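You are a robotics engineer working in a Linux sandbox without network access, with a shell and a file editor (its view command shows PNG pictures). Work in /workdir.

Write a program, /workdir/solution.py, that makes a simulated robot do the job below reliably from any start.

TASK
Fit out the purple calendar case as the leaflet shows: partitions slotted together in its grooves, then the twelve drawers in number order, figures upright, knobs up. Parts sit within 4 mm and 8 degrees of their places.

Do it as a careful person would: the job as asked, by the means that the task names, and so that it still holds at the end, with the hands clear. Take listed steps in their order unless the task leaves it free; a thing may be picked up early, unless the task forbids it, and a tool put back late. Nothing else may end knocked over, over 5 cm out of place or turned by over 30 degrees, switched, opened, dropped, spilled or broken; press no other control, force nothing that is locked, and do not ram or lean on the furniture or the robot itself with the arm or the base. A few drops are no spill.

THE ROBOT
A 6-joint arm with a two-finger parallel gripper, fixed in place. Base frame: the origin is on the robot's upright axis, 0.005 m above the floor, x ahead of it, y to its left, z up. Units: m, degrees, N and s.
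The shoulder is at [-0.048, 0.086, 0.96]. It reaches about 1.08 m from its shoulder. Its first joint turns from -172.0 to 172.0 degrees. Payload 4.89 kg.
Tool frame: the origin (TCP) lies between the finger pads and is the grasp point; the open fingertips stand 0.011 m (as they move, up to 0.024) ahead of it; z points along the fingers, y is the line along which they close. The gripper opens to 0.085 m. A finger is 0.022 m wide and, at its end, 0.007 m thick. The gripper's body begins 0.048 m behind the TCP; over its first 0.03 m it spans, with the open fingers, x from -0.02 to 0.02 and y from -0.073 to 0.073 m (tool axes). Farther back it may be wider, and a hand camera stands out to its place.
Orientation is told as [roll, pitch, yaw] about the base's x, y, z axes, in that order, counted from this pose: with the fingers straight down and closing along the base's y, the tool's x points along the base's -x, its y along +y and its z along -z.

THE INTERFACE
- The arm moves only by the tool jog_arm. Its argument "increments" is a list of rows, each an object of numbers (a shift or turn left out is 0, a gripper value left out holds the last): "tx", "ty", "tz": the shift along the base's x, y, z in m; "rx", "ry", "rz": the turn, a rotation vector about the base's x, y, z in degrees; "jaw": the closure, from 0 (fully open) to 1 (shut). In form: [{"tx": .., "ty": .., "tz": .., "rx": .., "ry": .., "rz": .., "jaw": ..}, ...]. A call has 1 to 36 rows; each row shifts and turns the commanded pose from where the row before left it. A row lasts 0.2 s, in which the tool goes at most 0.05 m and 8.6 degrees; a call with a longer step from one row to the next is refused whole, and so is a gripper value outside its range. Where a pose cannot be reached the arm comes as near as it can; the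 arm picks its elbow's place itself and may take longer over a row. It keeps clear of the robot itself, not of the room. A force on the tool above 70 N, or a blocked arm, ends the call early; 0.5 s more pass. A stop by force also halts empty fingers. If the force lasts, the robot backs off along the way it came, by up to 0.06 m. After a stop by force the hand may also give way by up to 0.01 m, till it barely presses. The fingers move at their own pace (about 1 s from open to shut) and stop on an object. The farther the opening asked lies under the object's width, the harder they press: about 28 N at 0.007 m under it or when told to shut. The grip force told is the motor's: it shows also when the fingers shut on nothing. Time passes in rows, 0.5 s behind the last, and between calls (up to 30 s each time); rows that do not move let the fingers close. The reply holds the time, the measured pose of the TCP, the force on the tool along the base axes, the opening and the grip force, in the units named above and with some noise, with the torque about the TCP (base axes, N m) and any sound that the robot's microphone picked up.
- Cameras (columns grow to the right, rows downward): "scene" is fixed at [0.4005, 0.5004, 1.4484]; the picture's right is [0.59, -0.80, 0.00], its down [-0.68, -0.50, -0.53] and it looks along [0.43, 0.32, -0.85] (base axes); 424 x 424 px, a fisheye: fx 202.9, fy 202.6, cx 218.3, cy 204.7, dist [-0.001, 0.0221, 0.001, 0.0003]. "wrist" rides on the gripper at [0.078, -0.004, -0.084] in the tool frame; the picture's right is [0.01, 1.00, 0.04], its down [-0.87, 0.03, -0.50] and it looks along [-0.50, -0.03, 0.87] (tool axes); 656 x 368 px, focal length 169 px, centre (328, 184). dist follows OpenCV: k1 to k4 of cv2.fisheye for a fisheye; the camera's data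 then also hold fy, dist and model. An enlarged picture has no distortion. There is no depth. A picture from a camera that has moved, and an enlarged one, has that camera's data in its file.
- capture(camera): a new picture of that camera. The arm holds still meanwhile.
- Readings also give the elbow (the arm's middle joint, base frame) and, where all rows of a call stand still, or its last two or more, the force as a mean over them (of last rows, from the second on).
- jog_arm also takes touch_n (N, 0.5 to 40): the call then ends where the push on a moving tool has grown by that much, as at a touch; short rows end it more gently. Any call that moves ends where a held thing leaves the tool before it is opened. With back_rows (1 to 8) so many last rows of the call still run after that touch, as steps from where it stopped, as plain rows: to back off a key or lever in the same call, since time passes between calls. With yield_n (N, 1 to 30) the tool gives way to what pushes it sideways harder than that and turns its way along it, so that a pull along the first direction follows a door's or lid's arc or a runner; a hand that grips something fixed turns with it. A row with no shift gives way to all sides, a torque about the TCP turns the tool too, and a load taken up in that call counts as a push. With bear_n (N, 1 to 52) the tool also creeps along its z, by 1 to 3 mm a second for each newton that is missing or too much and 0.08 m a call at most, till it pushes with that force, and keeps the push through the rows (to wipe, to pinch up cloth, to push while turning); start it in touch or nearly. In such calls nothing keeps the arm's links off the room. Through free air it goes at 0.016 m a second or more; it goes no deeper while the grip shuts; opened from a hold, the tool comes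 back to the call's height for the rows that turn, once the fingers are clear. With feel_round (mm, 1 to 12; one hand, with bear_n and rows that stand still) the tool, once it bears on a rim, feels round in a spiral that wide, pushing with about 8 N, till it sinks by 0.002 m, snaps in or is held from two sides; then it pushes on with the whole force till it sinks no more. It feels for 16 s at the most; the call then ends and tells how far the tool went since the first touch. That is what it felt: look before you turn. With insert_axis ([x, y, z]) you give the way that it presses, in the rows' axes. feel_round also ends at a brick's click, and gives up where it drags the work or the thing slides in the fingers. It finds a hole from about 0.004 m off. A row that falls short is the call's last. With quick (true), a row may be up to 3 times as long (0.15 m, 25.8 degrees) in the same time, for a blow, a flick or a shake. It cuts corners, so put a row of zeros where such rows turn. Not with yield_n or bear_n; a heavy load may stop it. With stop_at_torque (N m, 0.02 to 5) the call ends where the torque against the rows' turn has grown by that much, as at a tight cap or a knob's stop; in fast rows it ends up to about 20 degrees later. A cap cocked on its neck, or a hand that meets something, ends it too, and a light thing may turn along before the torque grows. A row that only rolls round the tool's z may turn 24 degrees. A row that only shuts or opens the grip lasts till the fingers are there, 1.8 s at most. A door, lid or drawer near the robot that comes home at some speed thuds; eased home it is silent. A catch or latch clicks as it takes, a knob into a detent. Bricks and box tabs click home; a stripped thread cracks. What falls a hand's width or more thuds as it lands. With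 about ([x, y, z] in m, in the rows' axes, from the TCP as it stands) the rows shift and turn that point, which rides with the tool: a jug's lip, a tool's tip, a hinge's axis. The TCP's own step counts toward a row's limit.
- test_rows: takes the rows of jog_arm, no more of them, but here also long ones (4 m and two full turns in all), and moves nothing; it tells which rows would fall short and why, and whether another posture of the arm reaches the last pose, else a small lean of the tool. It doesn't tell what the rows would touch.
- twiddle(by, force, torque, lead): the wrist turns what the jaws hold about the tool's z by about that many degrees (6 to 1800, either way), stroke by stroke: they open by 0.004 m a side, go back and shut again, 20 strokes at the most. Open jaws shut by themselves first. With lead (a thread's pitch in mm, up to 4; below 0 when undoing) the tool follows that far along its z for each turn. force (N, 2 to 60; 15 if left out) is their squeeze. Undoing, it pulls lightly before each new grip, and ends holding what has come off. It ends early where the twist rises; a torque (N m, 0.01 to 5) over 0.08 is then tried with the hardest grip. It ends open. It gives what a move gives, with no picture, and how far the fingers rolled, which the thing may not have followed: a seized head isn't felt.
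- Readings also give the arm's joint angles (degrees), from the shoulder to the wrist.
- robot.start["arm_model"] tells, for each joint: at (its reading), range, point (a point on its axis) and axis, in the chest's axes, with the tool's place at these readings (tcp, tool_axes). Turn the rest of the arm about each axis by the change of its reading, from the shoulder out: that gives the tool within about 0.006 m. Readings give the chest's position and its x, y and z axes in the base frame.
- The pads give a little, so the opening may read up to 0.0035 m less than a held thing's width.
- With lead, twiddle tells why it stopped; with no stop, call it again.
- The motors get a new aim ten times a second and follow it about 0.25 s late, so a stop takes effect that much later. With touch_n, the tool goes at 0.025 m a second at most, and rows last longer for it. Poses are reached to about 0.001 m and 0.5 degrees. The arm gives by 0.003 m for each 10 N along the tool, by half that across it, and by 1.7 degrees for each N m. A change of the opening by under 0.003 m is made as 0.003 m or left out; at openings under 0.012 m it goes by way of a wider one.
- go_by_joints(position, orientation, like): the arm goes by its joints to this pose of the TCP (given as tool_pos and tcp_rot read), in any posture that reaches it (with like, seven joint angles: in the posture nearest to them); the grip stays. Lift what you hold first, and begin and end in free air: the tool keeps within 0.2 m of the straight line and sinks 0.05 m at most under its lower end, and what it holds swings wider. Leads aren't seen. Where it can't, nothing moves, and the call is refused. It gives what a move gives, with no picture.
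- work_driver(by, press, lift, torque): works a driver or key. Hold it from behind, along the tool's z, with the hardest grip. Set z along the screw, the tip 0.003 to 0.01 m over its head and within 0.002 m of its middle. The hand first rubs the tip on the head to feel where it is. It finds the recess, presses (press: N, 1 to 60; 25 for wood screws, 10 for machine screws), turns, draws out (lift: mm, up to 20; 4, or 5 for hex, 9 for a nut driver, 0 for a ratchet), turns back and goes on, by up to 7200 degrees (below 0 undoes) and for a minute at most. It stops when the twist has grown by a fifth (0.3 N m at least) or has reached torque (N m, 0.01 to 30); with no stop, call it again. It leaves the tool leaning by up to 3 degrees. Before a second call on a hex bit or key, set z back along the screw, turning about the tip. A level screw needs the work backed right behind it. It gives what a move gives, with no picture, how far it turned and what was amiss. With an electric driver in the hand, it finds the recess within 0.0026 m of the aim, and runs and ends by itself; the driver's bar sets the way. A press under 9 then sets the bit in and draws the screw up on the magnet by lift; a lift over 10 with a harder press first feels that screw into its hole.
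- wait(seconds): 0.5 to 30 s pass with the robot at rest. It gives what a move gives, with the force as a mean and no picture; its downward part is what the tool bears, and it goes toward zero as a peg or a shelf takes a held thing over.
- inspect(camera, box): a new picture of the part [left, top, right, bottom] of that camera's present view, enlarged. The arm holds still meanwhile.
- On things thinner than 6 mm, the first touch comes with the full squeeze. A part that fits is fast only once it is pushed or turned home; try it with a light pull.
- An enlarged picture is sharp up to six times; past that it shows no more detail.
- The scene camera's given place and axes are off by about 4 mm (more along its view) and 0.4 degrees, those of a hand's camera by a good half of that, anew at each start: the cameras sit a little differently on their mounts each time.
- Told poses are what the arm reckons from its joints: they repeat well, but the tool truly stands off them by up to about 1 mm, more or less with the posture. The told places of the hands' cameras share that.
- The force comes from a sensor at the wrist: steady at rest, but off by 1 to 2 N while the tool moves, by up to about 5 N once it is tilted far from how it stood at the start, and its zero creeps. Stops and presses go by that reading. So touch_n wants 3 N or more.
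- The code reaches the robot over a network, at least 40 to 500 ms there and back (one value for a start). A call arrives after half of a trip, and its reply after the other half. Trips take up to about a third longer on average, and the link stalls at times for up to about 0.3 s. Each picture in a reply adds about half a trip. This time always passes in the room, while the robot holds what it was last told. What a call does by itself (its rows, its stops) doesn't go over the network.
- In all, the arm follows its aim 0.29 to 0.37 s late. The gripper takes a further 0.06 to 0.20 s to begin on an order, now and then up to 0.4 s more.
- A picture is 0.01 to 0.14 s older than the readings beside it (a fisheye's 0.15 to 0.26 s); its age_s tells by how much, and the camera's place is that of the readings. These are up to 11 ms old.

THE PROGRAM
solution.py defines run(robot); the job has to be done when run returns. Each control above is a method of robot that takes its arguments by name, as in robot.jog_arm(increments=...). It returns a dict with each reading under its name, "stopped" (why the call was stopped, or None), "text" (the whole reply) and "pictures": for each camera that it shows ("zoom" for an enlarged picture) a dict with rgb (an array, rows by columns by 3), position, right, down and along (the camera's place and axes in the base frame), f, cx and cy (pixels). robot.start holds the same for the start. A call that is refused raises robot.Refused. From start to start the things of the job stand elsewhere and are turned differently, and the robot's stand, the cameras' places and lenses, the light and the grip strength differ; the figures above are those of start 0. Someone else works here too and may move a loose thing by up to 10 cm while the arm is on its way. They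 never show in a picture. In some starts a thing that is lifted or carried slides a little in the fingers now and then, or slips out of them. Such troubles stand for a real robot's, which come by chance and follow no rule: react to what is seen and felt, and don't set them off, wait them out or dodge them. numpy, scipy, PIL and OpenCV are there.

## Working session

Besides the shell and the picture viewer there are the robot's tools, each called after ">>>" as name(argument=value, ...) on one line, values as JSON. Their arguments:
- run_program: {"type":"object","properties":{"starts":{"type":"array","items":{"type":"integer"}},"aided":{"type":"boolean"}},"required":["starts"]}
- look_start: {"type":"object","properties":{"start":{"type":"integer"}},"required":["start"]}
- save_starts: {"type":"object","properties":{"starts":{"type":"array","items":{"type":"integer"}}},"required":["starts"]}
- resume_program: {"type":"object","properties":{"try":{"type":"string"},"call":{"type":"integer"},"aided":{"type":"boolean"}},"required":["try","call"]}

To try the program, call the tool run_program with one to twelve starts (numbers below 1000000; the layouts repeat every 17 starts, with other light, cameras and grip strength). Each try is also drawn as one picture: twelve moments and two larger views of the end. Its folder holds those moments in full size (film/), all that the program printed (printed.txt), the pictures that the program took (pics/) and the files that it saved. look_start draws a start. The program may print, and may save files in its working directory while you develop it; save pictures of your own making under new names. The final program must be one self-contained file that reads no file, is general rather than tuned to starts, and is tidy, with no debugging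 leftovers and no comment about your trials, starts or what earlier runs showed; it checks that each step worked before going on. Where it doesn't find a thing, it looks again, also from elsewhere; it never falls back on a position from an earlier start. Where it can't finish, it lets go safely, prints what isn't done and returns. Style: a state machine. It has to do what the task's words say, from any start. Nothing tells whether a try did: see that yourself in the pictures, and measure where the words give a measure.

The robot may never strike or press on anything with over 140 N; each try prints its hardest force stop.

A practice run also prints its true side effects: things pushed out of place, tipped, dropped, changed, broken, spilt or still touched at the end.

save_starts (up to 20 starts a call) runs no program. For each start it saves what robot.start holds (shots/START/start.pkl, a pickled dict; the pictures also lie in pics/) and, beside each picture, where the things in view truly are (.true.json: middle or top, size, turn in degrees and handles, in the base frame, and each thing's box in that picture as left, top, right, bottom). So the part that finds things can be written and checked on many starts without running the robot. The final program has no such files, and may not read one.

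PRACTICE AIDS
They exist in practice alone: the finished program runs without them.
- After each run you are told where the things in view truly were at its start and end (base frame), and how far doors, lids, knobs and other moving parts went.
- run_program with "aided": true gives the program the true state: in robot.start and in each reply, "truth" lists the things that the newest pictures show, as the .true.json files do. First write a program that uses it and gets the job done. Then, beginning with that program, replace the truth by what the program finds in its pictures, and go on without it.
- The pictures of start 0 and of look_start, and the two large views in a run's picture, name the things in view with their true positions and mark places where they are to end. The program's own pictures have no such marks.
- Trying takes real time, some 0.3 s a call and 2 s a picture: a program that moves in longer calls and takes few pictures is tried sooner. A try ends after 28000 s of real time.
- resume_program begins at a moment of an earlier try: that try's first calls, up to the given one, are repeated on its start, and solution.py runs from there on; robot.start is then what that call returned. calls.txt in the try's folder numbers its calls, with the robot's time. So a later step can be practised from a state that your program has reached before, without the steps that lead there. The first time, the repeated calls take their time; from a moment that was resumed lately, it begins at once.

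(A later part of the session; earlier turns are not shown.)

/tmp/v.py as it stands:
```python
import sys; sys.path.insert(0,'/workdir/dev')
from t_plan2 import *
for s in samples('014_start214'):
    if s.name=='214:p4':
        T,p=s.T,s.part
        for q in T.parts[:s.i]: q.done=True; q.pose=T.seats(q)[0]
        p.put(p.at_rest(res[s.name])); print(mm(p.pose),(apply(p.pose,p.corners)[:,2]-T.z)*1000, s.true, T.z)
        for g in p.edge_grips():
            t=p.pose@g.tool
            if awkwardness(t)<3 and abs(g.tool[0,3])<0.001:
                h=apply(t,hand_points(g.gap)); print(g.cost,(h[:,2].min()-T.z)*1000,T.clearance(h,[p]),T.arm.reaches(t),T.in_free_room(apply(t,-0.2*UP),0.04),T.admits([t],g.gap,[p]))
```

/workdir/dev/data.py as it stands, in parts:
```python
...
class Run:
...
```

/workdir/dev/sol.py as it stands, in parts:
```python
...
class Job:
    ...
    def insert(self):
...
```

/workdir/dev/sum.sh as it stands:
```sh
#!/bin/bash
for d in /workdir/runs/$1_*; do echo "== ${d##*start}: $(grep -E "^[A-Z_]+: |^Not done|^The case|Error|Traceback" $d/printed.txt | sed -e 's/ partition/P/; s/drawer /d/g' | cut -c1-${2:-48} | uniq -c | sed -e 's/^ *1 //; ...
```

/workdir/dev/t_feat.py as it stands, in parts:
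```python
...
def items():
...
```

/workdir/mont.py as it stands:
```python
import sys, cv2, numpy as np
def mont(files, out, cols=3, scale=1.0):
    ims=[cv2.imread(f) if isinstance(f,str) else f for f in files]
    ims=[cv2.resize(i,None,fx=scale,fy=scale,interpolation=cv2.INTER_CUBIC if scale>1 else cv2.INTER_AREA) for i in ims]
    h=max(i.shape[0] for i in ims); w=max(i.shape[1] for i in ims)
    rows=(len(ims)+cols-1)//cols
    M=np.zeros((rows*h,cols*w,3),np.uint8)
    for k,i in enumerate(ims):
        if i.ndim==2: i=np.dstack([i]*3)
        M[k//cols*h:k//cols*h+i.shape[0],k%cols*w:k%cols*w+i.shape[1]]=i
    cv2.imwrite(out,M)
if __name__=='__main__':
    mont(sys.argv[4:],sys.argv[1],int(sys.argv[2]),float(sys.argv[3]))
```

View /tmp/m.png

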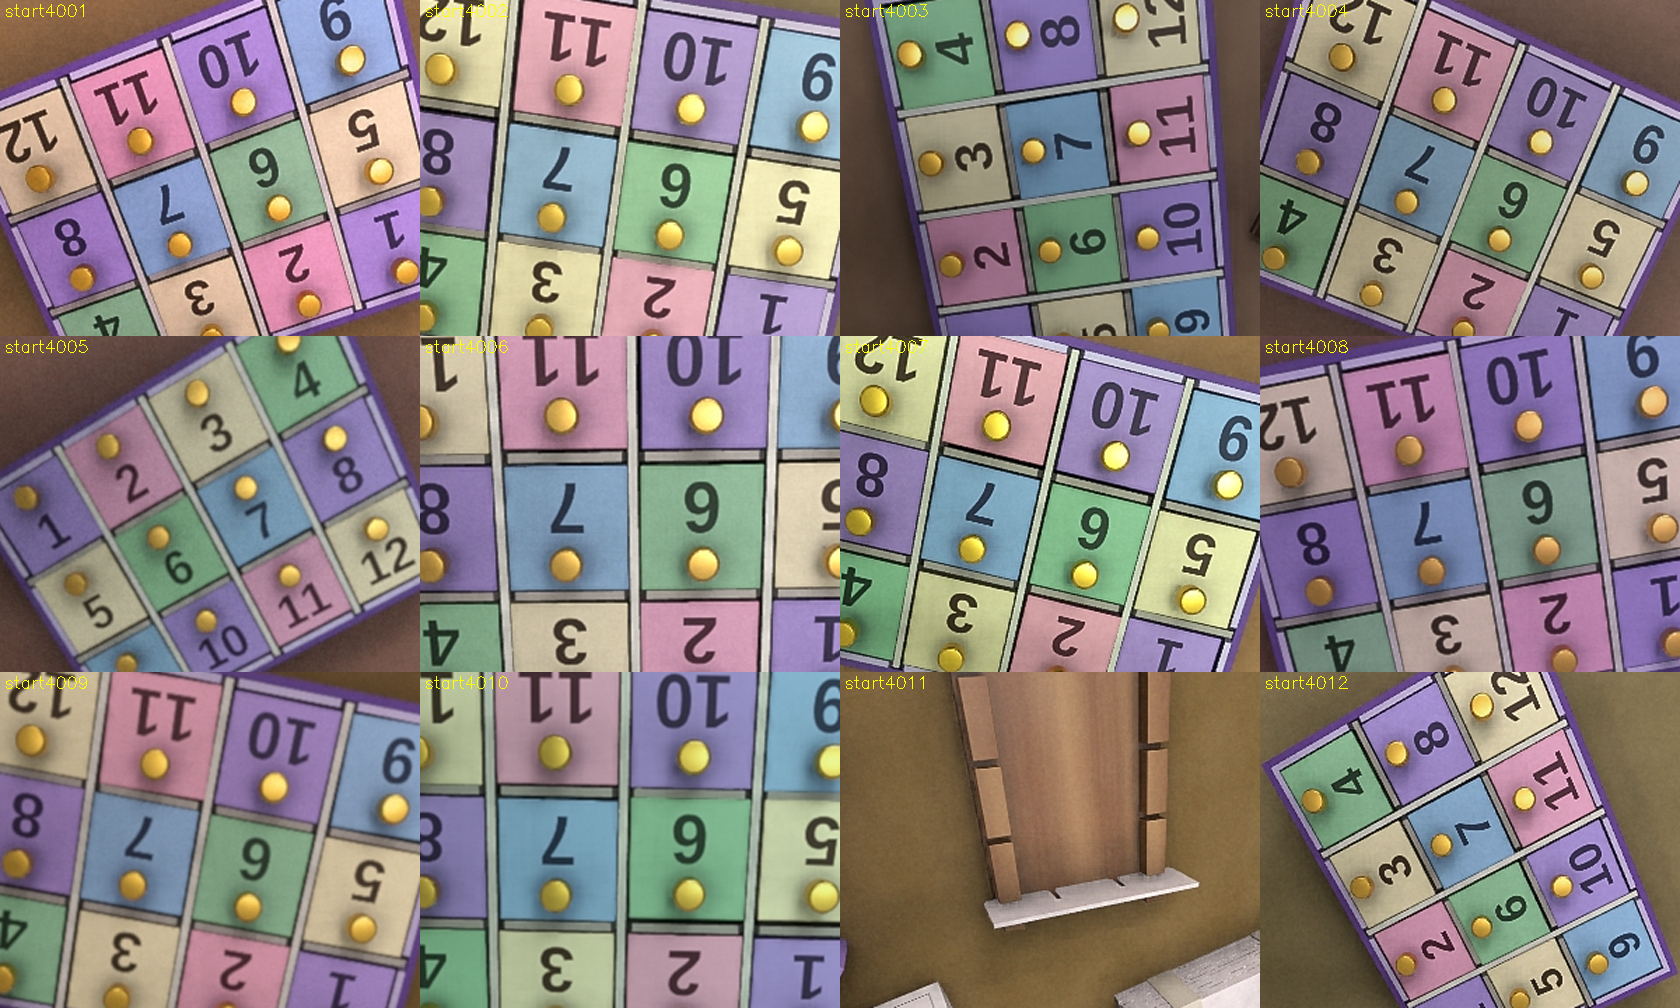

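>>> run_program(starts=[4011,4006,4012,4001,4002,4003,4004,4005,4007,4008,4009,4010], aided=true)

```text
start 4011: the program ran to its end; ended at 2691 s after 1139 calls; force stops 0; side effects: none; picture: runs/026_start4011/film.png
truly, at the start (base frame, m): purple calendar case middle [0.735, 0.316, 0.763], turned -77.0 degrees; long partition middle [0.695, 0.6, 0.766], turned -88.0 degrees; long partition middle [0.74, 0.601, 0.766], turned -88.0 degrees; short partition middle [0.785, 0.603, 0.766], turned 92.0 degrees; short partition middle [0.83, 0.605, 0.766], turned 92.0 degrees; short partition middle [0.876, 0.606, 0.766], turned 92.0 degrees; day one drawer middle [0.712, -0.08, 0.768], turned 29.0 degrees; day two drawer middle [0.755, 0.069, 0.768], turned -101.0 degrees; day three drawer middle [0.928, -0.081, 0.768], turned 95.0 degrees; day four drawer middle [0.6, 0.063, 0.768], turned 56.0 degrees; day five drawer middle [0.599, 0.155, 0.768], turned -55.0 degrees; day six drawer middle [0.627, -0.138, 0.768], turned 108.0 degrees; day seven drawer middle [0.889, 0.147, 0.768], turned 179.0 degrees; day eight drawer middle [0.874, 0.399, 0.768], turned -125.0 degrees; day nine drawer middle [0.876, 0.072, 0.768], turned 132.0 degrees; day ten drawer middle [0.699, 0.142, 0.768], turned -82.0 degrees
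truly, at the end (base frame, m): purple calendar case middle [0.735, 0.316, 0.763], turned -77.0 degrees; long partition middle [0.759, 0.322, 0.764], turned -77.0 degrees; long partition middle [0.709, 0.311, 0.764], turned 103.0 degrees; short partition middle [0.793, 0.573, 0.757], turned 116.0 degrees; short partition middle [0.734, 0.317, 0.764], turned 14.0 degrees; short partition middle [0.723, 0.366, 0.764], turned -167.0 degrees; day one drawer middle [0.712, -0.08, 0.768], turned 29.0 degrees; day three drawer middle [0.928, -0.081, 0.768], turned 95.0 degrees; day five drawer middle [0.597, 0.154, 0.768], turned -55.0 degrees; day six drawer middle [0.627, -0.138, 0.768], turned 108.0 degrees; day seven drawer middle [0.889, 0.147, 0.768], turned 179.0 degrees; day eight drawer middle [0.874, 0.399, 0.768], turned -125.0 degrees; day nine drawer middle [0.876, 0.072, 0.768], turned 132.0 degrees; day eleven drawer middle [0.857, -0.042, 0.768], turned 48.0 degrees; slotted partition stand middle [0.78, 0.602, 0.748], turned -88.0 degrees; cream stay tape roll middle [0.723, 0.857, 0.753], turned 89.0 degrees

start 4006: the program ran to its end; ended at 1425 s after 534 calls; force stops 0; side effects: none; picture: runs/026_start4006/film.png
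truly, at the start (base frame, m): purple calendar case middle [0.73, 0.297, 0.771], turned -85.0 degrees; long partition middle [0.712, 0.529, 0.774], turned -68.0 degrees; long partition middle [0.757, 0.541, 0.774], turned -67.0 degrees; short partition middle [0.796, 0.564, 0.774], turned 112.0 degrees; short partition middle [0.837, 0.581, 0.774], turned 112.0 degrees; short partition middle [0.879, 0.598, 0.774], turned 112.0 degrees; day one drawer middle [0.983, 0.005, 0.776], turned 39.0 degrees; day two drawer middle [0.866, 0.062, 0.776], turned -1.0 degrees; day three drawer middle [0.759, 0.093, 0.776], turned 95.0 degrees; day four drawer middle [0.855, -0.128, 0.776], turned -68.0 degrees; day five drawer middle [0.768, 0.028, 0.776], turned -94.0 degrees; day six drawer middle [0.691, -0.101, 0.776], turned 162.0 degrees; day seven drawer middle [0.668, 0.001, 0.776], turned 95.0 degrees; day eight drawer middle [0.648, 0.104, 0.776], turned 135.0 degrees; day nine drawer middle [0.594, 0.011, 0.776], turned -151.0 degrees; day ten drawer middle [0.888, 0.185, 0.776], turned -55.0 degrees
truly, at the end (base frame, m): purple calendar case middle [0.73, 0.295, 0.771], turned -85.0 degrees; long partition middle [0.756, 0.297, 0.772], turned 95.0 degrees; long partition middle [0.705, 0.292, 0.772], turned -85.0 degrees; short partition middle [0.734, 0.244, 0.772], turned -175.0 degrees; short partition middle [0.73, 0.295, 0.772], turned -175.0 degrees; short partition middle [0.726, 0.346, 0.772], turned -175.0 degrees; day one drawer middle [0.983, 0.005, 0.776], turned 39.0 degrees; day two drawer middle [0.866, 0.062, 0.776], turned -1.0 degrees; day three drawer middle [0.759, 0.093, 0.776], turned 95.0 degrees; day four drawer middle [0.855,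 -0.128, 0.776], turned -68.0 degrees; day five drawer middle [0.768, 0.028, 0.776], turned -94.0 degrees; day six drawer middle [0.691, -0.101, 0.776], turned 162.0 degrees; day seven drawer middle [0.668, 0.001, 0.776], turned 95.0 degrees; day eight drawer middle [0.648, 0.104, 0.776], turned 135.0 degrees; day nine drawer middle [0.594, 0.011, 0.776], turned -151.0 degrees; day ten drawer middle [0.888, 0.185, 0.776], turned -55.0 degrees

start 4012: the program ran to its end; ended at 1135 s after 440 calls; force stops 0; side effects: none; picture: runs/026_start4012/film.png
truly, at the start (base frame, m): purple calendar case middle [0.697, 0.336, 0.76], turned -157.0 degrees; long partition middle [0.638, 0.575, 0.764], turned -70.0 degrees; long partition middle [0.682, 0.591, 0.764], turned -70.0 degrees; short partition middle [0.725, 0.607, 0.764], turned 110.0 degrees; short partition middle [0.769, 0.623, 0.764], turned 110.0 degrees; short partition middle [0.812, 0.639, 0.764], turned 110.0 degrees; day one drawer middle [0.679, -0.13, 0.765], turned -102.0 degrees; day two drawer middle [0.846, 0.05, 0.765], turned -139.0 degrees; day three drawer middle [0.826, -0.033, 0.765], turned -128.0 degrees; day four drawer middle [0.871, 0.233, 0.765], turned -90.0 degrees; day five drawer middle [0.803, 0.15, 0.765], turned -54.0 degrees; day six drawer middle [0.908, -0.067, 0.765], turned 170.0 degrees; day seven drawer middle [0.903, 0.16, 0.765], turned 178.0 degrees; day eight drawer middle [0.589, 0.083, 0.765], turned -1.0 degrees; day nine drawer middle [0.909, 0.32, 0.765], turned -104.0 degrees; day ten drawer middle [0.694, 0.175, 0.765], turned -64.0 degrees
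truly, at the end (base frame, m): purple calendar case middle [0.697, 0.337, 0.76], turned -157.0 degrees; long partition middle [0.708, 0.313, 0.762], turned 23.0 degrees; long partition middle [0.687, 0.361, 0.762], turned 23.0 degrees; short partition middle [0.649, 0.317, 0.762], turned 113.0 degrees; short partition middle [0.697, 0.337, 0.762], turned -67.0 degrees; short partition middle [0.746, 0.358, 0.762], turned 113.0 degrees; day one drawer middle [0.679, -0.13, 0.765], turned -102.0 degrees; day four drawer middle [0.871, 0.233, 0.765], turned -90.0 degrees; day five drawer middle [0.803, 0.15, 0.765], turned -54.0 degrees; day six drawer middle [0.908, -0.067, 0.765], turned 170.0 degrees; day seven drawer middle [0.903, 0.16, 0.765], turned 178.0 degrees; day eight drawer middle [0.589, 0.083, 0.765], turned -1.0 degrees; day nine drawer middle [0.909, 0.32, 0.765], turned -104.0 degrees; day ten drawer middle [0.694, 0.175, 0.765], turned -64.0 degrees; day eleven drawer middle [0.616, 0.152, 0.765], turned 98.0 degrees; slotted partition stand middle [0.726, 0.606, 0.745], turned -70.0 degrees

start 4001: the program ran to its end; ended at 1131 s after 511 calls; force stops 0; side effects: none; picture: runs/026_start4001/film.png
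truly, at the start (base frame, m): purple calendar case middle [0.604, 0.265, 0.77], turned -69.0 degrees; long partition middle [0.447, 0.551, 0.774], turned -104.0 degrees; long partition middle [0.495, 0.539, 0.774], turned -104.0 degrees; short partition middle [0.542, 0.528, 0.774], turned 76.0 degrees; short partition middle [0.589, 0.517, 0.774], turned 76.0 degrees; short partition middle [0.636, 0.505, 0.774], turned 76.0 degrees; day one drawer middle [0.501, -0.041, 0.775], turned -170.0 degrees; day two drawer middle [0.869, -0.013, 0.775], turned -35.0 degrees; day three drawer middle [0.524, -0.153, 0.775], turned 170.0 degrees; day four drawer middle [0.644, -0.038, 0.775], turned 9.0 degrees; day five drawer middle [0.779, 0.372, 0.775], turned 177.0 degrees; day six drawer middle [0.774, -0.103, 0.775], turned 31.0 degrees; day seven drawer middle [0.489, 0.1, 0.775], turned 108.0 degrees; day eight drawer middle [0.663, -0.2, 0.775], turned -131.0 degrees; day nine drawer middle [0.789, 0.08, 0.775], turned 75.0 degrees; day ten drawer middle [0.473, 0.225, 0.775], turned 27.0 degrees
truly, at the end (base frame, m): purple calendar case middle [0.609, 0.263, 0.77], turned -69.0 degrees; long partition middle [0.634, 0.274, 0.772], turned -69.0 degrees; long partition middle [0.583, 0.253, 0.772], turned 111.0 degrees; short partition middle [0.628, 0.212, 0.772], turned -159.0 degrees; short partition middle [0.608, 0.263, 0.772], turned 21.0 degrees; short partition middle [0.589, 0.315, 0.772], turned 21.0 degrees; day one drawer middle [0.501, -0.041, 0.775], turned -170.0 degrees; day two drawer middle [0.869, -0.013, 0.775], turned -35.0 degrees; day three drawer middle [0.524, -0.153, 0.775], turned 170.0 degrees; day four drawer middle [0.644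, -0.038, 0.775], turned 9.0 degrees; day five drawer middle [0.779, 0.372, 0.775], turned 177.0 degrees; day six drawer middle [0.774, -0.103, 0.775], turned 31.0 degrees; day seven drawer middle [0.489, 0.1, 0.775], turned 108.0 degrees; day eight drawer middle [0.663, -0.2, 0.775], turned -131.0 degrees; day nine drawer middle [0.789, 0.08, 0.775], turned 75.0 degrees; day ten drawer middle [0.473, 0.225, 0.775], turned 27.0 degrees

start 4002: the program ran to its end; ended at 1050 s after 486 calls; force stops 0; side effects: none; picture: runs/026_start4002/film.png
truly, at the start (base frame, m): purple calendar case middle [0.744, 0.237, 0.768], turned -98.0 degrees; long partition middle [0.708, 0.518, 0.771], turned -97.0 degrees; long partition middle [0.747, 0.496, 0.771], turned -97.0 degrees; short partition middle [0.791, 0.495, 0.771], turned 83.0 degrees; short partition middle [0.833, 0.489, 0.771], turned 83.0 degrees; short partition middle [0.875, 0.484, 0.771], turned 83.0 degrees; day one drawer middle [0.924, 0.319, 0.772], turned -9.0 degrees; day two drawer middle [0.933, 0.058, 0.772], turned 175.0 degrees; day three drawer middle [0.707, 0.024, 0.772], turned 48.0 degrees; day four drawer middle [0.63, -0.055, 0.772], turned -56.0 degrees; day five drawer middle [0.84, -0.101, 0.772], turned -156.0 degrees; day six drawer middle [0.707, -0.26, 0.772], turned -136.0 degrees; day seven drawer middle [0.578, 0.257, 0.772], turned 179.0 degrees; day eight drawer middle [0.879, 0.168, 0.772], turned 60.0 degrees; day nine drawer middle [0.85, 0.054, 0.772], turned -137.0 degrees; day ten drawer middle [0.977, -0.073, 0.772], turned 179.0 degrees
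truly, at the end (base frame, m): purple calendar case middle [0.745, 0.237, 0.768], turned -98.0 degrees; long partition middle [0.769, 0.234, 0.769], turned 82.0 degrees; long partition middle [0.721, 0.241, 0.769], turned -98.0 degrees; short partition middle [0.737, 0.19, 0.769], turned -8.0 degrees; short partition middle [0.745, 0.237, 0.769], turned -8.0 degrees; short partition middle [0.752, 0.285, 0.769], turned 172.0 degrees; day one drawer middle [0.924, 0.319, 0.772], turned -9.0 degrees; day two drawer middle [0.933, 0.058, 0.772], turned 175.0 degrees; day three drawer middle [0.707, 0.024, 0.772], turned 48.0 degrees; day four drawer middle [0.63, -0.055, 0.772], turned -56.0 degrees; day five drawer middle [0.84, -0.101, 0.772], turned -156.0 degrees; day six drawer middle [0.707, -0.26, 0.772], turned -136.0 degrees; day seven drawer middle [0.578, 0.257, 0.772], turned 179.0 degrees; day eight drawer middle [0.879, 0.168, 0.772], turned 60.0 degrees; day nine drawer middle [0.85, 0.054, 0.772], turned -137.0 degrees; day ten drawer middle [0.977, -0.073, 0.772], turned 179.0 degrees

start 4003: the program ran to its end; ended at 2939 s after 1236 calls; force stops 0; side effects: none; picture: runs/026_start4003/film.png
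truly, at the start (base frame, m): purple calendar case middle [0.753, 0.232, 0.756], turned -171.0 degrees; long partition middle [0.624, 0.469, 0.76], turned -113.0 degrees; long partition middle [0.655, 0.432, 0.76], turned -113.0 degrees; short partition middle [0.704, 0.436, 0.76], turned 67.0 degrees; short partition middle [0.744, 0.419, 0.76], turned 67.0 degrees; short partition middle [0.784, 0.403, 0.76], turned 67.0 degrees; day one drawer middle [0.812, 0.058, 0.761], turned 52.0 degrees; day two drawer middle [0.534, -0.1, 0.761], turned 173.0 degrees; day three drawer middle [0.785, -0.138, 0.761], turned 53.0 degrees; day four drawer middle [0.833, -0.009, 0.761], turned 102.0 degrees; day five drawer middle [0.731, 0.029, 0.761], turned -93.0 degrees; day six drawer middle [0.734, -0.081, 0.761], turned -140.0 degrees; day seven drawer middle [0.62, -0.085, 0.761], turned 113.0 degrees; day eight drawer middle [0.606, 0.013, 0.761], turned -90.0 degrees; day nine drawer middle [0.521, 0.121, 0.761], turned 93.0 degrees; day ten drawer middle [0.659, -0.179, 0.761], turned 36.0 degrees
truly, at the end (base frame, m): purple calendar case middle [0.756, 0.216, 0.756], turned -171.0 degrees; long partition middle [0.76, 0.192, 0.758], turned -171.0 degrees; long partition middle [0.752, 0.24, 0.758], turned -171.0 degrees; short partition middle [0.708, 0.209, 0.758], turned 99.0 degrees; short partition middle [0.756, 0.216, 0.758], turned -81.0 degrees; short partition middle [0.804, 0.224, 0.758], turned -81.0 degrees; day one drawer middle [0.812, 0.058, 0.761], turned 52.0 degrees; day two drawer middle [0.534, -0.1, 0.761], turned 173.0 degrees; day three drawer middle [0.785, -0.138, 0.761], turned 53.0 degrees; day four drawer middle [0.833, -0.009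, 0.761], turned 102.0 degrees; day five drawer middle [0.731, 0.029, 0.761], turned -93.0 degrees; day six drawer middle [0.734, -0.081, 0.761], turned -140.0 degrees; day seven drawer middle [0.62, -0.085, 0.761], turned 113.0 degrees; day eight drawer middle [0.606, 0.013, 0.761], turned -90.0 degrees; day nine drawer middle [0.521, 0.121, 0.761], turned 93.0 degrees; day ten drawer middle [0.659, -0.179, 0.761], turned 36.0 degrees

start 4004: the program ran to its end; ended at 1547 s after 635 calls; force stops 0; side effects: none; picture: runs/026_start4004/film.png
truly, at the start (base frame, m): purple calendar case middle [0.697, 0.068, 0.753], turned -112.0 degrees; long partition middle [0.696, 0.409, 0.757], turned -123.0 degrees; long partition middle [0.732, 0.387, 0.757], turned -123.0 degrees; short partition middle [0.771, 0.37, 0.757], turned 57.0 degrees; short partition middle [0.807, 0.347, 0.757], turned 57.0 degrees; short partition middle [0.842, 0.324, 0.757], turned 57.0 degrees; day one drawer middle [0.819, 0.028, 0.758], turned 21.0 degrees; day two drawer middle [0.535, -0.341, 0.758], turned -13.0 degrees; day three drawer middle [0.499, -0.173, 0.758], turned -51.0 degrees; day four drawer middle [0.53, -0.037, 0.758], turned -161.0 degrees; day five drawer middle [0.738, -0.142, 0.758], turned -151.0 degrees; day six drawer middle [0.705, -0.208, 0.758], turned 135.0 degrees; day seven drawer middle [0.59, -0.219, 0.758], turned -141.0 degrees; day eight drawer middle [0.657, -0.384, 0.758], turned 137.0 degrees; day nine drawer middle [0.563, 0.068, 0.758], turned 71.0 degrees; day ten drawer middle [0.756, -0.386, 0.758], turned 176.0 degrees
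truly, at the end (base frame, m): purple calendar case middle [0.698, 0.068, 0.753], turned -112.0 degrees; long partition middle [0.72, 0.059, 0.755], turned -112.0 degrees; long partition middle [0.675, 0.077, 0.755], turned 68.0 degrees; short partition middle [0.679, 0.024, 0.755], turned -22.0 degrees; short partition middle [0.698, 0.068, 0.755], turned 158.0 degrees; short partition middle [0.716, 0.113, 0.755], turned -22.0 degrees; day one drawer middle [0.819, 0.028, 0.758], turned 21.0 degrees; day two drawer middle [0.535, -0.341, 0.758], turned -13.0 degrees; day three drawer middle [0.499, -0.173, 0.758], turned -51.0 degrees; day four drawer middle [0.53, -0.037, 0.758], turned -161.0 degrees; day five drawer middle [0.738, -0.142, 0.758], turned -151.0 degrees; day six drawer middle [0.705, -0.208, 0.758], turned 135.0 degrees; day seven drawer middle [0.59, -0.219, 0.758], turned -141.0 degrees; day eight drawer middle [0.657, -0.384, 0.758], turned 137.0 degrees; day nine drawer middle [0.563, 0.068, 0.758], turned 71.0 degrees; day ten drawer middle [0.756, -0.386, 0.758], turned 176.0 degrees

start 4005: the program ran to its end; ended at 1129 s after 491 calls; force stops 0; side effects: none; picture: runs/026_start4005/film.png
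truly, at the start (base frame, m): purple calendar case middle [0.693, 0.275, 0.772], turned 118.0 degrees; long partition middle [0.574, 0.602, 0.776], turned -109.0 degrees; long partition middle [0.615, 0.587, 0.776], turned -109.0 degrees; short partition middle [0.656, 0.572, 0.776], turned 71.0 degrees; short partition middle [0.698, 0.558, 0.776], turned 71.0 degrees; short partition middle [0.739, 0.543, 0.776], turned 71.0 degrees; day one drawer middle [0.749, 0.104, 0.777], turned -158.0 degrees; day two drawer middle [0.773, -0.074, 0.777], turned 77.0 degrees; day three drawer middle [0.991, -0.043, 0.777], turned 58.0 degrees; day four drawer middle [0.876, 0.284, 0.777], turned -118.0 degrees; day five drawer middle [0.914, 0.071, 0.777], turned 25.0 degrees; day six drawer middle [0.844, 0.182, 0.777], turned 92.0 degrees; day seven drawer middle [0.849, -0.012, 0.777], turned 91.0 degrees; day eight drawer middle [0.687, 0.02, 0.777], turned 69.0 degrees; day nine drawer middle [0.671, -0.086, 0.777], turned 179.0 degrees; day ten drawer middle [0.76, -0.151, 0.777], turned 47.0 degrees
truly, at the end (base frame, m): purple calendar case middle [0.712, 0.15, 0.813], turned 109.0 degrees; long partition middle [0.689, 0.144, 0.818], turned -71.0 degrees; long partition middle [0.736, 0.158, 0.81], turned 109.0 degrees; short partition middle [0.672, 0.316, 0.77], turned 28.0 degrees; short partition middle [0.713, 0.151, 0.814], turned 17.0 degrees; short partition middle [0.729, 0.106, 0.828], turned 17.0 degrees; day two drawer middle [0.773, -0.074, 0.777], turned 77.0 degrees; day three drawer middle [0.991, -0.043, 0.777], turned 58.0 degrees; day four drawer middle [0.876, 0.284, 0.777], turned -118.0 degrees; day five drawer middle [0.914, 0.071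, 0.777], turned 25.0 degrees; day six drawer middle [0.844, 0.182, 0.777], turned 92.0 degrees; day seven drawer middle [0.849, -0.012, 0.777], turned 91.0 degrees; day eight drawer middle [0.687, 0.02, 0.777], turned 69.0 degrees; day nine drawer middle [0.671, -0.086, 0.777], turned 179.0 degrees; day ten drawer middle [0.76, -0.151, 0.777], turned 47.0 degrees; day eleven drawer middle [0.632, 0.097, 0.777], turned -31.0 degrees

start 4007: the program ran to its end; ended at 1386 s after 593 calls; force stops 0; side effects: none; picture: runs/026_start4007/film.png
truly, at the start (base frame, m): purple calendar case middle [0.696, 0.103, 0.767], turned -104.0 degrees; long partition middle [0.623, 0.355, 0.771], turned -67.0 degrees; long partition middle [0.665, 0.373, 0.771], turned -67.0 degrees; short partition middle [0.708, 0.391, 0.771], turned -68.0 degrees; short partition middle [0.75, 0.409, 0.771], turned 113.0 degrees; short partition middle [0.792, 0.427, 0.771], turned 113.0 degrees; day one drawer middle [0.513, -0.106, 0.772], turned 93.0 degrees; day two drawer middle [0.554, -0.015, 0.772], turned 125.0 degrees; day three drawer middle [0.819, -0.201, 0.772], turned -16.0 degrees; day four drawer middle [0.675, -0.252, 0.772], turned 10.0 degrees; day five drawer middle [0.981, -0.213, 0.772], turned -120.0 degrees; day six drawer middle [0.575, -0.238, 0.772], turned -49.0 degrees; day seven drawer middle [0.556, 0.12, 0.772], turned -51.0 degrees; day eight drawer middle [0.517, -0.282, 0.772], turned -33.0 degrees; day nine drawer middle [0.671, -0.375, 0.772], turned 77.0 degrees; day ten drawer middle [0.715, -0.13, 0.772], turned 109.0 degrees
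truly, at the end (base frame, m): purple calendar case middle [0.695, 0.104, 0.767], turned -104.0 degrees; long partition middle [0.721, 0.097, 0.769], turned 76.0 degrees; long partition middle [0.67, 0.11, 0.769], turned 76.0 degrees; short partition middle [0.683, 0.053, 0.769], turned -14.0 degrees; short partition middle [0.696, 0.104, 0.769], turned -14.0 degrees; short partition middle [0.708, 0.154, 0.769], turned 166.0 degrees; day one drawer middle [0.513, -0.106, 0.772], turned 93.0 degrees; day two drawer middle [0.554, -0.015, 0.772], turned 125.0 degrees; day three drawer middle [0.819, -0.201, 0.772], turned -16.0 degrees; day four drawer middle [0.675, -0.252, 0.772], turned 10.0 degrees; day five drawer middle [0.981, -0.213, 0.772], turned -120.0 degrees; day six drawer middle [0.575, -0.238, 0.772], turned -49.0 degrees; day seven drawer middle [0.556, 0.12, 0.772], turned -51.0 degrees; day eight drawer middle [0.517, -0.282, 0.772], turned -33.0 degrees; day nine drawer middle [0.671, -0.375, 0.772], turned 77.0 degrees; day ten drawer middle [0.715, -0.13, 0.772], turned 109.0 degrees

start 4008: the program ran to its end; ended at 902 s after 369 calls; force stops 0; side effects: none; picture: runs/026_start4008/film.png
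truly, at the start (base frame, m): purple calendar case middle [0.722, 0.314, 0.772], turned -81.0 degrees; long partition middle [0.596, 0.611, 0.776], turned -89.0 degrees; long partition middle [0.641, 0.612, 0.776], turned -89.0 degrees; short partition middle [0.685, 0.613, 0.776], turned 91.0 degrees; short partition middle [0.73, 0.614, 0.776], turned 91.0 degrees; short partition middle [0.775, 0.615, 0.776], turned -89.0 degrees; day one drawer middle [0.658, 0.007, 0.777], turned 66.0 degrees; day two drawer middle [0.59, 0.312, 0.777], turned -179.0 degrees; day three drawer middle [0.838, -0.052, 0.777], turned 126.0 degrees; day four drawer middle [0.565, -0.143, 0.777], turned 89.0 degrees; day five drawer middle [0.926, 0.116, 0.777], turned -114.0 degrees; day six drawer middle [0.827, 0.056, 0.777], turned -136.0 degrees; day seven drawer middle [0.587, 0.06, 0.777], turned -30.0 degrees; day eight drawer middle [0.803, 0.132, 0.777], turned -35.0 degrees; day nine drawer middle [0.715, 0.143, 0.777], turned -115.0 degrees; day ten drawer middle [0.949, -0.047, 0.777], turned -1.0 degrees
truly, at the end (base frame, m): purple calendar case middle [0.723, 0.314, 0.772], turned -81.0 degrees; long partition middle [0.748, 0.317, 0.774], turned -81.0 degrees; long partition middle [0.698, 0.31, 0.774], turned -81.0 degrees; short partition middle [0.731, 0.263, 0.774], turned -171.0 degrees; short partition middle [0.722, 0.313, 0.774], turned 9.0 degrees; short partition middle [0.715, 0.363, 0.774], turned 9.0 degrees; day one drawer middle [0.658, 0.007, 0.777], turned 66.0 degrees; day two drawer middle [0.59, 0.312, 0.777], turned -179.0 degrees; day three drawer middle [0.838, -0.052, 0.777], turned 126.0 degrees; day four drawer middle [0.565,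 -0.143, 0.777], turned 89.0 degrees; day five drawer middle [0.926, 0.116, 0.777], turned -114.0 degrees; day six drawer middle [0.827, 0.056, 0.777], turned -136.0 degrees; day seven drawer middle [0.587, 0.06, 0.777], turned -30.0 degrees; day eight drawer middle [0.803, 0.132, 0.777], turned -35.0 degrees; day nine drawer middle [0.715, 0.143, 0.777], turned -115.0 degrees; day ten drawer middle [0.949, -0.047, 0.777], turned -1.0 degrees

start 4009: the program ran to its end; ended at 2280 s after 1110 calls; force stops 0; side effects: none; picture: runs/026_start4009/film.png
truly, at the start (base frame, m): purple calendar case middle [0.796, 0.25, 0.756], turned -104.0 degrees; long partition middle [0.682, 0.526, 0.759], turned -95.0 degrees; long partition middle [0.724, 0.522, 0.759], turned -95.0 degrees; short partition middle [0.767, 0.518, 0.759], turned 85.0 degrees; short partition middle [0.81, 0.515, 0.759], turned 85.0 degrees; short partition middle [0.852, 0.511, 0.759], turned 85.0 degrees; day one drawer middle [0.949, -0.047, 0.761], turned 10.0 degrees; day two drawer middle [0.601, -0.1, 0.761], turned 144.0 degrees; day three drawer middle [0.957, 0.15, 0.761], turned -57.0 degrees; day four drawer middle [0.882, -0.179, 0.761], turned 176.0 degrees; day five drawer middle [0.651, 0.105, 0.761], turned 82.0 degrees; day six drawer middle [0.667, 0.296, 0.761], turned -139.0 degrees; day seven drawer middle [0.627, 0.233, 0.761], turned -118.0 degrees; day eight drawer middle [0.964, -0.168, 0.761], turned 88.0 degrees; day nine drawer middle [0.649, -0.135, 0.761], turned 52.0 degrees; day ten drawer middle [0.795, 0.033, 0.761], turned 103.0 degrees
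truly, at the end (base frame, m): purple calendar case middle [0.798, 0.252, 0.756], turned -104.0 degrees; long partition middle [0.822, 0.246, 0.757], turned 76.0 degrees; long partition middle [0.775, 0.258, 0.757], turned -104.0 degrees; short partition middle [0.786, 0.205, 0.757], turned 166.0 degrees; short partition middle [0.798, 0.252, 0.757], turned -14.0 degrees; short partition middle [0.811, 0.299, 0.757], turned 166.0 degrees; day one drawer middle [0.949, -0.047, 0.761], turned 10.0 degrees; day two drawer middle [0.601, -0.1, 0.761], turned 144.0 degrees; day three drawer middle [0.957, 0.15, 0.761], turned -57.0 degrees; day four drawer middle [0.882, -0.179, 0.761], turned 176.0 degrees; day five drawer middle [0.651, 0.105, 0.761], turned 82.0 degrees; day six drawer middle [0.667, 0.296, 0.761], turned -139.0 degrees; day seven drawer middle [0.627, 0.233, 0.761], turned -118.0 degrees; day eight drawer middle [0.964, -0.168, 0.761], turned 88.0 degrees; day nine drawer middle [0.649, -0.135, 0.761], turned 52.0 degrees; day ten drawer middle [0.795, 0.033, 0.761], turned 103.0 degrees

start 4010: the program ran to its end; ended at 1535 s after 772 calls; force stops 0; side effects: none; picture: runs/026_start4010/film.png
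truly, at the start (base frame, m): purple calendar case middle [0.683, 0.182, 0.768], turned -87.0 degrees; long partition middle [0.599, 0.451, 0.771], turned -107.0 degrees; long partition middle [0.639, 0.439, 0.771], turned -107.0 degrees; short partition middle [0.679, 0.421, 0.771], turned 73.0 degrees; short partition middle [0.719, 0.408, 0.771], turned 73.0 degrees; short partition middle [0.76, 0.396, 0.771], turned 73.0 degrees; day one drawer middle [0.621, -0.096, 0.772], turned 113.0 degrees; day two drawer middle [0.691, -0.166, 0.772], turned 97.0 degrees; day three drawer middle [0.798, -0.051, 0.772], turned -180.0 degrees; day four drawer middle [0.626, 0.017, 0.772], turned -126.0 degrees; day five drawer middle [0.867, 0.027, 0.772], turned 114.0 degrees; day six drawer middle [0.543, 0.129, 0.772], turned 121.0 degrees; day seven drawer middle [0.565, -0.153, 0.772], turned 99.0 degrees; day eight drawer middle [0.769, -0.243, 0.772], turned -11.0 degrees; day nine drawer middle [0.921, -0.021, 0.772], turned 100.0 degrees; day ten drawer middle [0.561, -0.034, 0.772], turned -55.0 degrees
truly, at the end (base frame, m): purple calendar case middle [0.683, 0.181, 0.768], turned -87.0 degrees; long partition middle [0.708, 0.183, 0.769], turned -87.0 degrees; long partition middle [0.66, 0.18, 0.769], turned 93.0 degrees; short partition middle [0.686, 0.133, 0.769], turned -177.0 degrees; short partition middle [0.684, 0.181, 0.769], turned 3.0 degrees; short partition middle [0.681, 0.229, 0.769], turned 3.0 degrees; day one drawer middle [0.621, -0.096, 0.772], turned 113.0 degrees; day two drawer middle [0.691, -0.166, 0.772], turned 97.0 degrees; day three drawer middle [0.798, -0.051, 0.772], turned -180.0 degrees; day four drawer middle [0.626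, 0.017, 0.772], turned -126.0 degrees; day five drawer middle [0.867, 0.027, 0.772], turned 114.0 degrees; day six drawer middle [0.541, 0.129, 0.772], turned 120.0 degrees; day seven drawer middle [0.565, -0.153, 0.772], turned 99.0 degrees; day eight drawer middle [0.769, -0.243, 0.772], turned -11.0 degrees; day nine drawer middle [0.921, -0.021, 0.772], turned 100.0 degrees; day ten drawer middle [0.561, -0.034, 0.772], turned -55.0 degrees
```

```bash
cd /workdir; cat dev/log.sh; dev/sum.sh 026 | cut -c1-420
```

```text
#!/bin/bash
# brief log
grep -v -E "^ *$|^    case True|^    figure|^choose|^recover|the force on the tool changed|^    press|^carry|^find_case|^take" /workdir/runs/$1/printed.txt | sed -e 's/array//g; s/  */ /g' | cut -c1-${2:-170}
== 4001: 3 CARRY: dropped|APPROACH: a shortP isn't where it was|CARRY: dropped|Not done: d1, d2, d3, d4, d5, d6, d7, d8, d9, d1|
== 4002: 3 CARRY: dropped|APPROACH: a shortP isn't where it was|CARRY: dropped|Not done: d1, d2, d3, d4, d5, d6, d7, d8, d9, d1|
== 4003: 2 CARRY: dropped|INSERT: a shortP caught on an edge|CARRY: dropped|6 APPROACH: a shortP isn't where it was|SET_DOWN: stopped in row 5: the held thing left |APPROACH: a shortP isn't where it was|CARRY: dropped|SEARCH: a shortP isn't in view|Not done: d1, d2, d3, d4, d5, d6, d7, d8, d9, d1|
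== 4004: 4 CARRY: dropped|Not done: d1, d2, d3, d4, d5, d6, d7, d8, d9, d1|
== 4005: 2 CARRY: dropped|SET_DOWN: a longP doesn't come in line with its |2 CARRY: dropped|10 SET_DOWN: the case isn't where it was|Not done: a shortP, d1, d2, d3, d4, d5, d6, d7, |
== 4006: 4 CARRY: dropped|Not done: d1, d2, d3, d4, d5, d6, d7, d8, d9, d1|
== 4007: 2 CARRY: dropped|INSERT: a longP caught on an edge|2 CARRY: dropped|Not done: d1, d2, d3, d4, d5, d6, d7, d8, d9, d1|
== 4008: 3 CARRY: dropped|INSERT: a shortP caught on an edge|CARRY: dropped|Not done: d1, d2, d3, d4, d5, d6, d7, d8, d9, d1|
== 4009: 4 CARRY: dropped|Not done: d1, d2, d3, d4, d5, d6, d7, d8, d9, d1|
== 4010: 4 CARRY: dropped|Not done: d1, d2, d3, d4, d5, d6, d7, d8, d9, d1|
== 4011: 4 CARRY: dropped|Not done: a shortP, d1, d2, d3, d4, d5, d6, d7, |
== 4012: 4 CARRY: dropped|Not done: d1, d2, d3, d4, d5, d6, d7, d8, d9, d1|
```

```bash
cd /workdir && grep -v "^ *$" runs/026_start4005/printed.txt | tail -48 | cut -c1-200
```

```text
!! recover 405 a short partition 0.0028 [ 687.1  208.4 1062.4]
recover 405 405 
    case False [-0.  0. -0.]
set_down 405 414 [-13.41  16.89 217.73  11.79 -12.24   3.5 ]
SET_DOWN: the case isn't where it was
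!! recover 414 a short partition 0.0028 [ 687.1  207.5 1062.3]
recover 414 414 
    case False [-0.  0. -0.]
set_down 414 423 [-12.96  17.52 217.73  11.88 -12.04   3.48]
SET_DOWN: the case isn't where it was
!! recover 423 a short partition 0.0028 [ 687.6  208.1 1062.3]
recover 423 423 
    case False [-0.  0. -0.]
set_down 423 432 [-12.63  17.32 217.73  11.75 -12.17   3.19]
SET_DOWN: the case isn't where it was
!! recover 432 a short partition 0.0028 [ 687.9  207.9 1062.3]
recover 432 432 
    case False [-0.  0. -0.]
set_down 432 441 [-13.02  17.22 217.83  11.86 -12.26   3.3 ]
SET_DOWN: the case isn't where it was
!! recover 441 a short partition 0.0028 [ 687.5  207.8 1062.4]
recover 441 441 
    case False [-0.  0. -0.]
set_down 441 450 [-13.21  16.79 217.63  11.65 -12.18   3.19]
SET_DOWN: the case isn't where it was
!! recover 450 a short partition 0.0028 [ 687.3  207.4 1062.2]
recover 450 450 
    case False [-0.  0. -0.]
set_down 450 459 [-12.94  17.4  217.13  11.64 -12.09   3.08]
SET_DOWN: the case isn't where it was
!! recover 459 a short partition 0.0028 [ 687.6  208.  1061.7]
recover 459 459 
    case False [-0.  0. -0.]
set_down 459 468 [-12.3   16.73 218.13  11.76 -12.26   3.3 ]
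SET_DOWN: the case isn't where it was
!! recover 468 a short partition 0.0028 [ 688.2  207.3 1062.7]
recover 468 468 
    case False [-0.  0. -0.]
set_down 468 477 [-13.    16.62 218.33  11.84 -12.18   3.1 ]
SET_DOWN: the case isn't where it was
!! recover 477 a short partition 0.0028 [ 687.5  207.2 1062.9]
recover 477 477 
    case False [-0.  0. -0.]
set_down 477 486 [-12.5   16.53 218.63  11.74 -12.18   3.1 ]
SET_DOWN: the case isn't where it was
give_up 486 490 
withdraw 490 491 
Not done: a short partition, drawer 1, drawer 2, drawer 3, drawer 4, drawer 5, drawer 6, drawer 7, drawer 8, drawer 9, drawer 10, drawer 11, drawer 12
```

```bash
cd /workdir && dev/log.sh 026_start4005 190 | awk '/DROP/{n++} n>=4' | head -32; cat dev/v.py
```

```text
!! DROP a short partition 9 9
CARRY: dropped
!! recover 354 a short partition 0.0 [670.2 317.9 899.9]
 note_part [(0.63, [670.0, 317.0, 796.0])]
 note_part [(0.14, [482.0, 517.0, 847.0])]
 note_part [(0.64, [669.0, 317.0, 796.0])]
search 355 389 ('!!', (([669.45, 317.38, 795.76]), 6), [([0.669, 0.318, 0.796], 28.0, 6, [0.767, 0.824])])
 refit 0.94 [ 0.09 0.15 0.01 -0. -0. 0.03]
approach 389 392 SET_DOWN firm c1 yaw28/-2 tilt2/5 lean6->0
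 case False [-0. 0. -0.]
set_down 396 405 [ 5.41 -147.19 217.83 11.76 -12.16 3.29]
SET_DOWN: the case isn't where it was
!! recover 405 a short partition 0.0028 [ 687.1 208.4 1062.4]
 case False [-0. 0. -0.]
set_down 405 414 [-13.41 16.89 217.73 11.79 -12.24 3.5 ]
SET_DOWN: the case isn't where it was
!! recover 414 a short partition 0.0028 [ 687.1 207.5 1062.3]
 case False [-0. 0. -0.]
set_down 414 423 [-12.96 17.52 217.73 11.88 -12.04 3.48]
SET_DOWN: the case isn't where it was
!! recover 423 a short partition 0.0028 [ 687.6 208.1 1062.3]
 case False [-0. 0. -0.]
set_down 423 432 [-12.63 17.32 217.73 11.75 -12.17 3.19]
SET_DOWN: the case isn't where it was
!! recover 432 a short partition 0.0028 [ 687.9 207.9 1062.3]
 case False [-0. 0. -0.]
set_down 432 441 [-13.02 17.22 217.83 11.86 -12.26 3.3 ]
SET_DOWN: the case isn't where it was
!! recover 441 a short partition 0.0028 [ 687.5 207.8 1062.4]
 case False [-0. 0. -0.]
set_down 441 450 [-13.21 16.79 217.63 11.65 -12.18 3.19]
SET_DOWN: the case isn't where it was
import sys; sys.path.insert(0,'/workdir/dev')
from data import *
ims=[]
for a in sys.argv[1:]:
    pat,cs=a.split(':'); R=Run(pat.replace('_','*'))
    for c in cs.split(','):
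        c=max(k for k in R.calls if k<=int(c)); im=draw(R.view(c)); cv2.putText(im,'%s %d'%(pat,c),(4,16),0,0.55,(0,255,255),1); ims.append(im)
mont(ims,'/tmp/m.png',3 if len(ims)>4 else 2,0.8 if len(ims)>4 else 1)
```

```bash
cd /workdir && python3 dev/v.py 026_4005:381,383,387,392,396,399; python3 - <<'EOF'
import sys; sys.path.insert(0,'/workdir/dev')
from data import *
R=Run('026*4005')
for n in range(390,399):
    if n in R.st['calls']:
        a,k,t=R.st['calls'][n]; print(n,len(k['increments']),{x:y for x,y in k.items() if x!='increments'},' | '.join(l for l in t.split('\n') if any(w in l for w in('tool_pos','force','moment','gap','sound'))))
EOF
```

```text
390 1 {} tool_pos: [0.6192, 0.3066, 0.9569] | contact_force: [0.3, -0.4, 1.3] | mean force: [-0.03, -0.58, 1.35] | moment: [0.09, 0.14, 0.12] | finger_gap: 0.0216 | gripper_force: 0.0
391 12 {} tool_pos: [0.67, 0.3155, 0.893] | contact_force: [-0.2, -1.1, 1.0] | mean force: [0.23, -0.59, 0.87] | moment: [0.15, -0.03, 0.03] | finger_gap: 0.0216 | gripper_force: 0.3
393 5 {} tool_pos: [0.6702, 0.3155, 0.8482] | contact_force: [0.1, -0.5, 0.7] | moment: [0.07, 0.01, 0.02] | finger_gap: 0.0216 | gripper_force: 0.1
394 2 {} tool_pos: [0.669, 0.3156, 0.8482] | contact_force: [0.6, -0.1, 0.7] | moment: [0.03, 0.09, 0.01] | finger_gap: 0.0216 | gripper_force: 0.0
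395 8 {'touch_n': 5} tool_pos: [0.6688, 0.3165, 0.8233] | contact_force: [0.1, -0.6, 1.0] | moment: [0.09, 0.0, 0.01] | finger_gap: 0.0216 | gripper_force: 0.1
396 1 {} tool_pos: [0.6688, 0.3166, 0.8234] | contact_force: [0.5, 0.3, 1.5] | mean force: [0.37, -0.17, 1.1] | moment: [-0.01, 0.09, 0.04] | finger_gap: 0.0028 | gripper_force: 34.8
397 5 {} tool_pos: [0.6698, 0.3168, 0.8429] | contact_force: [0.2, -0.1, -2.7] | moment: [0.16, 0.11, -0.02] | finger_gap: 0.0028 | gripper_force: 34.7
398 10 {} tool_pos: [0.6895, 0.3561, 0.8845] | contact_force: [0.5, -0.3, -2.8] | mean force: [0.33, -0.61, -2.84] | moment: [0.18, 0.1, -0.02] | finger_gap: 0.0028 | gripper_force: 34.7
```

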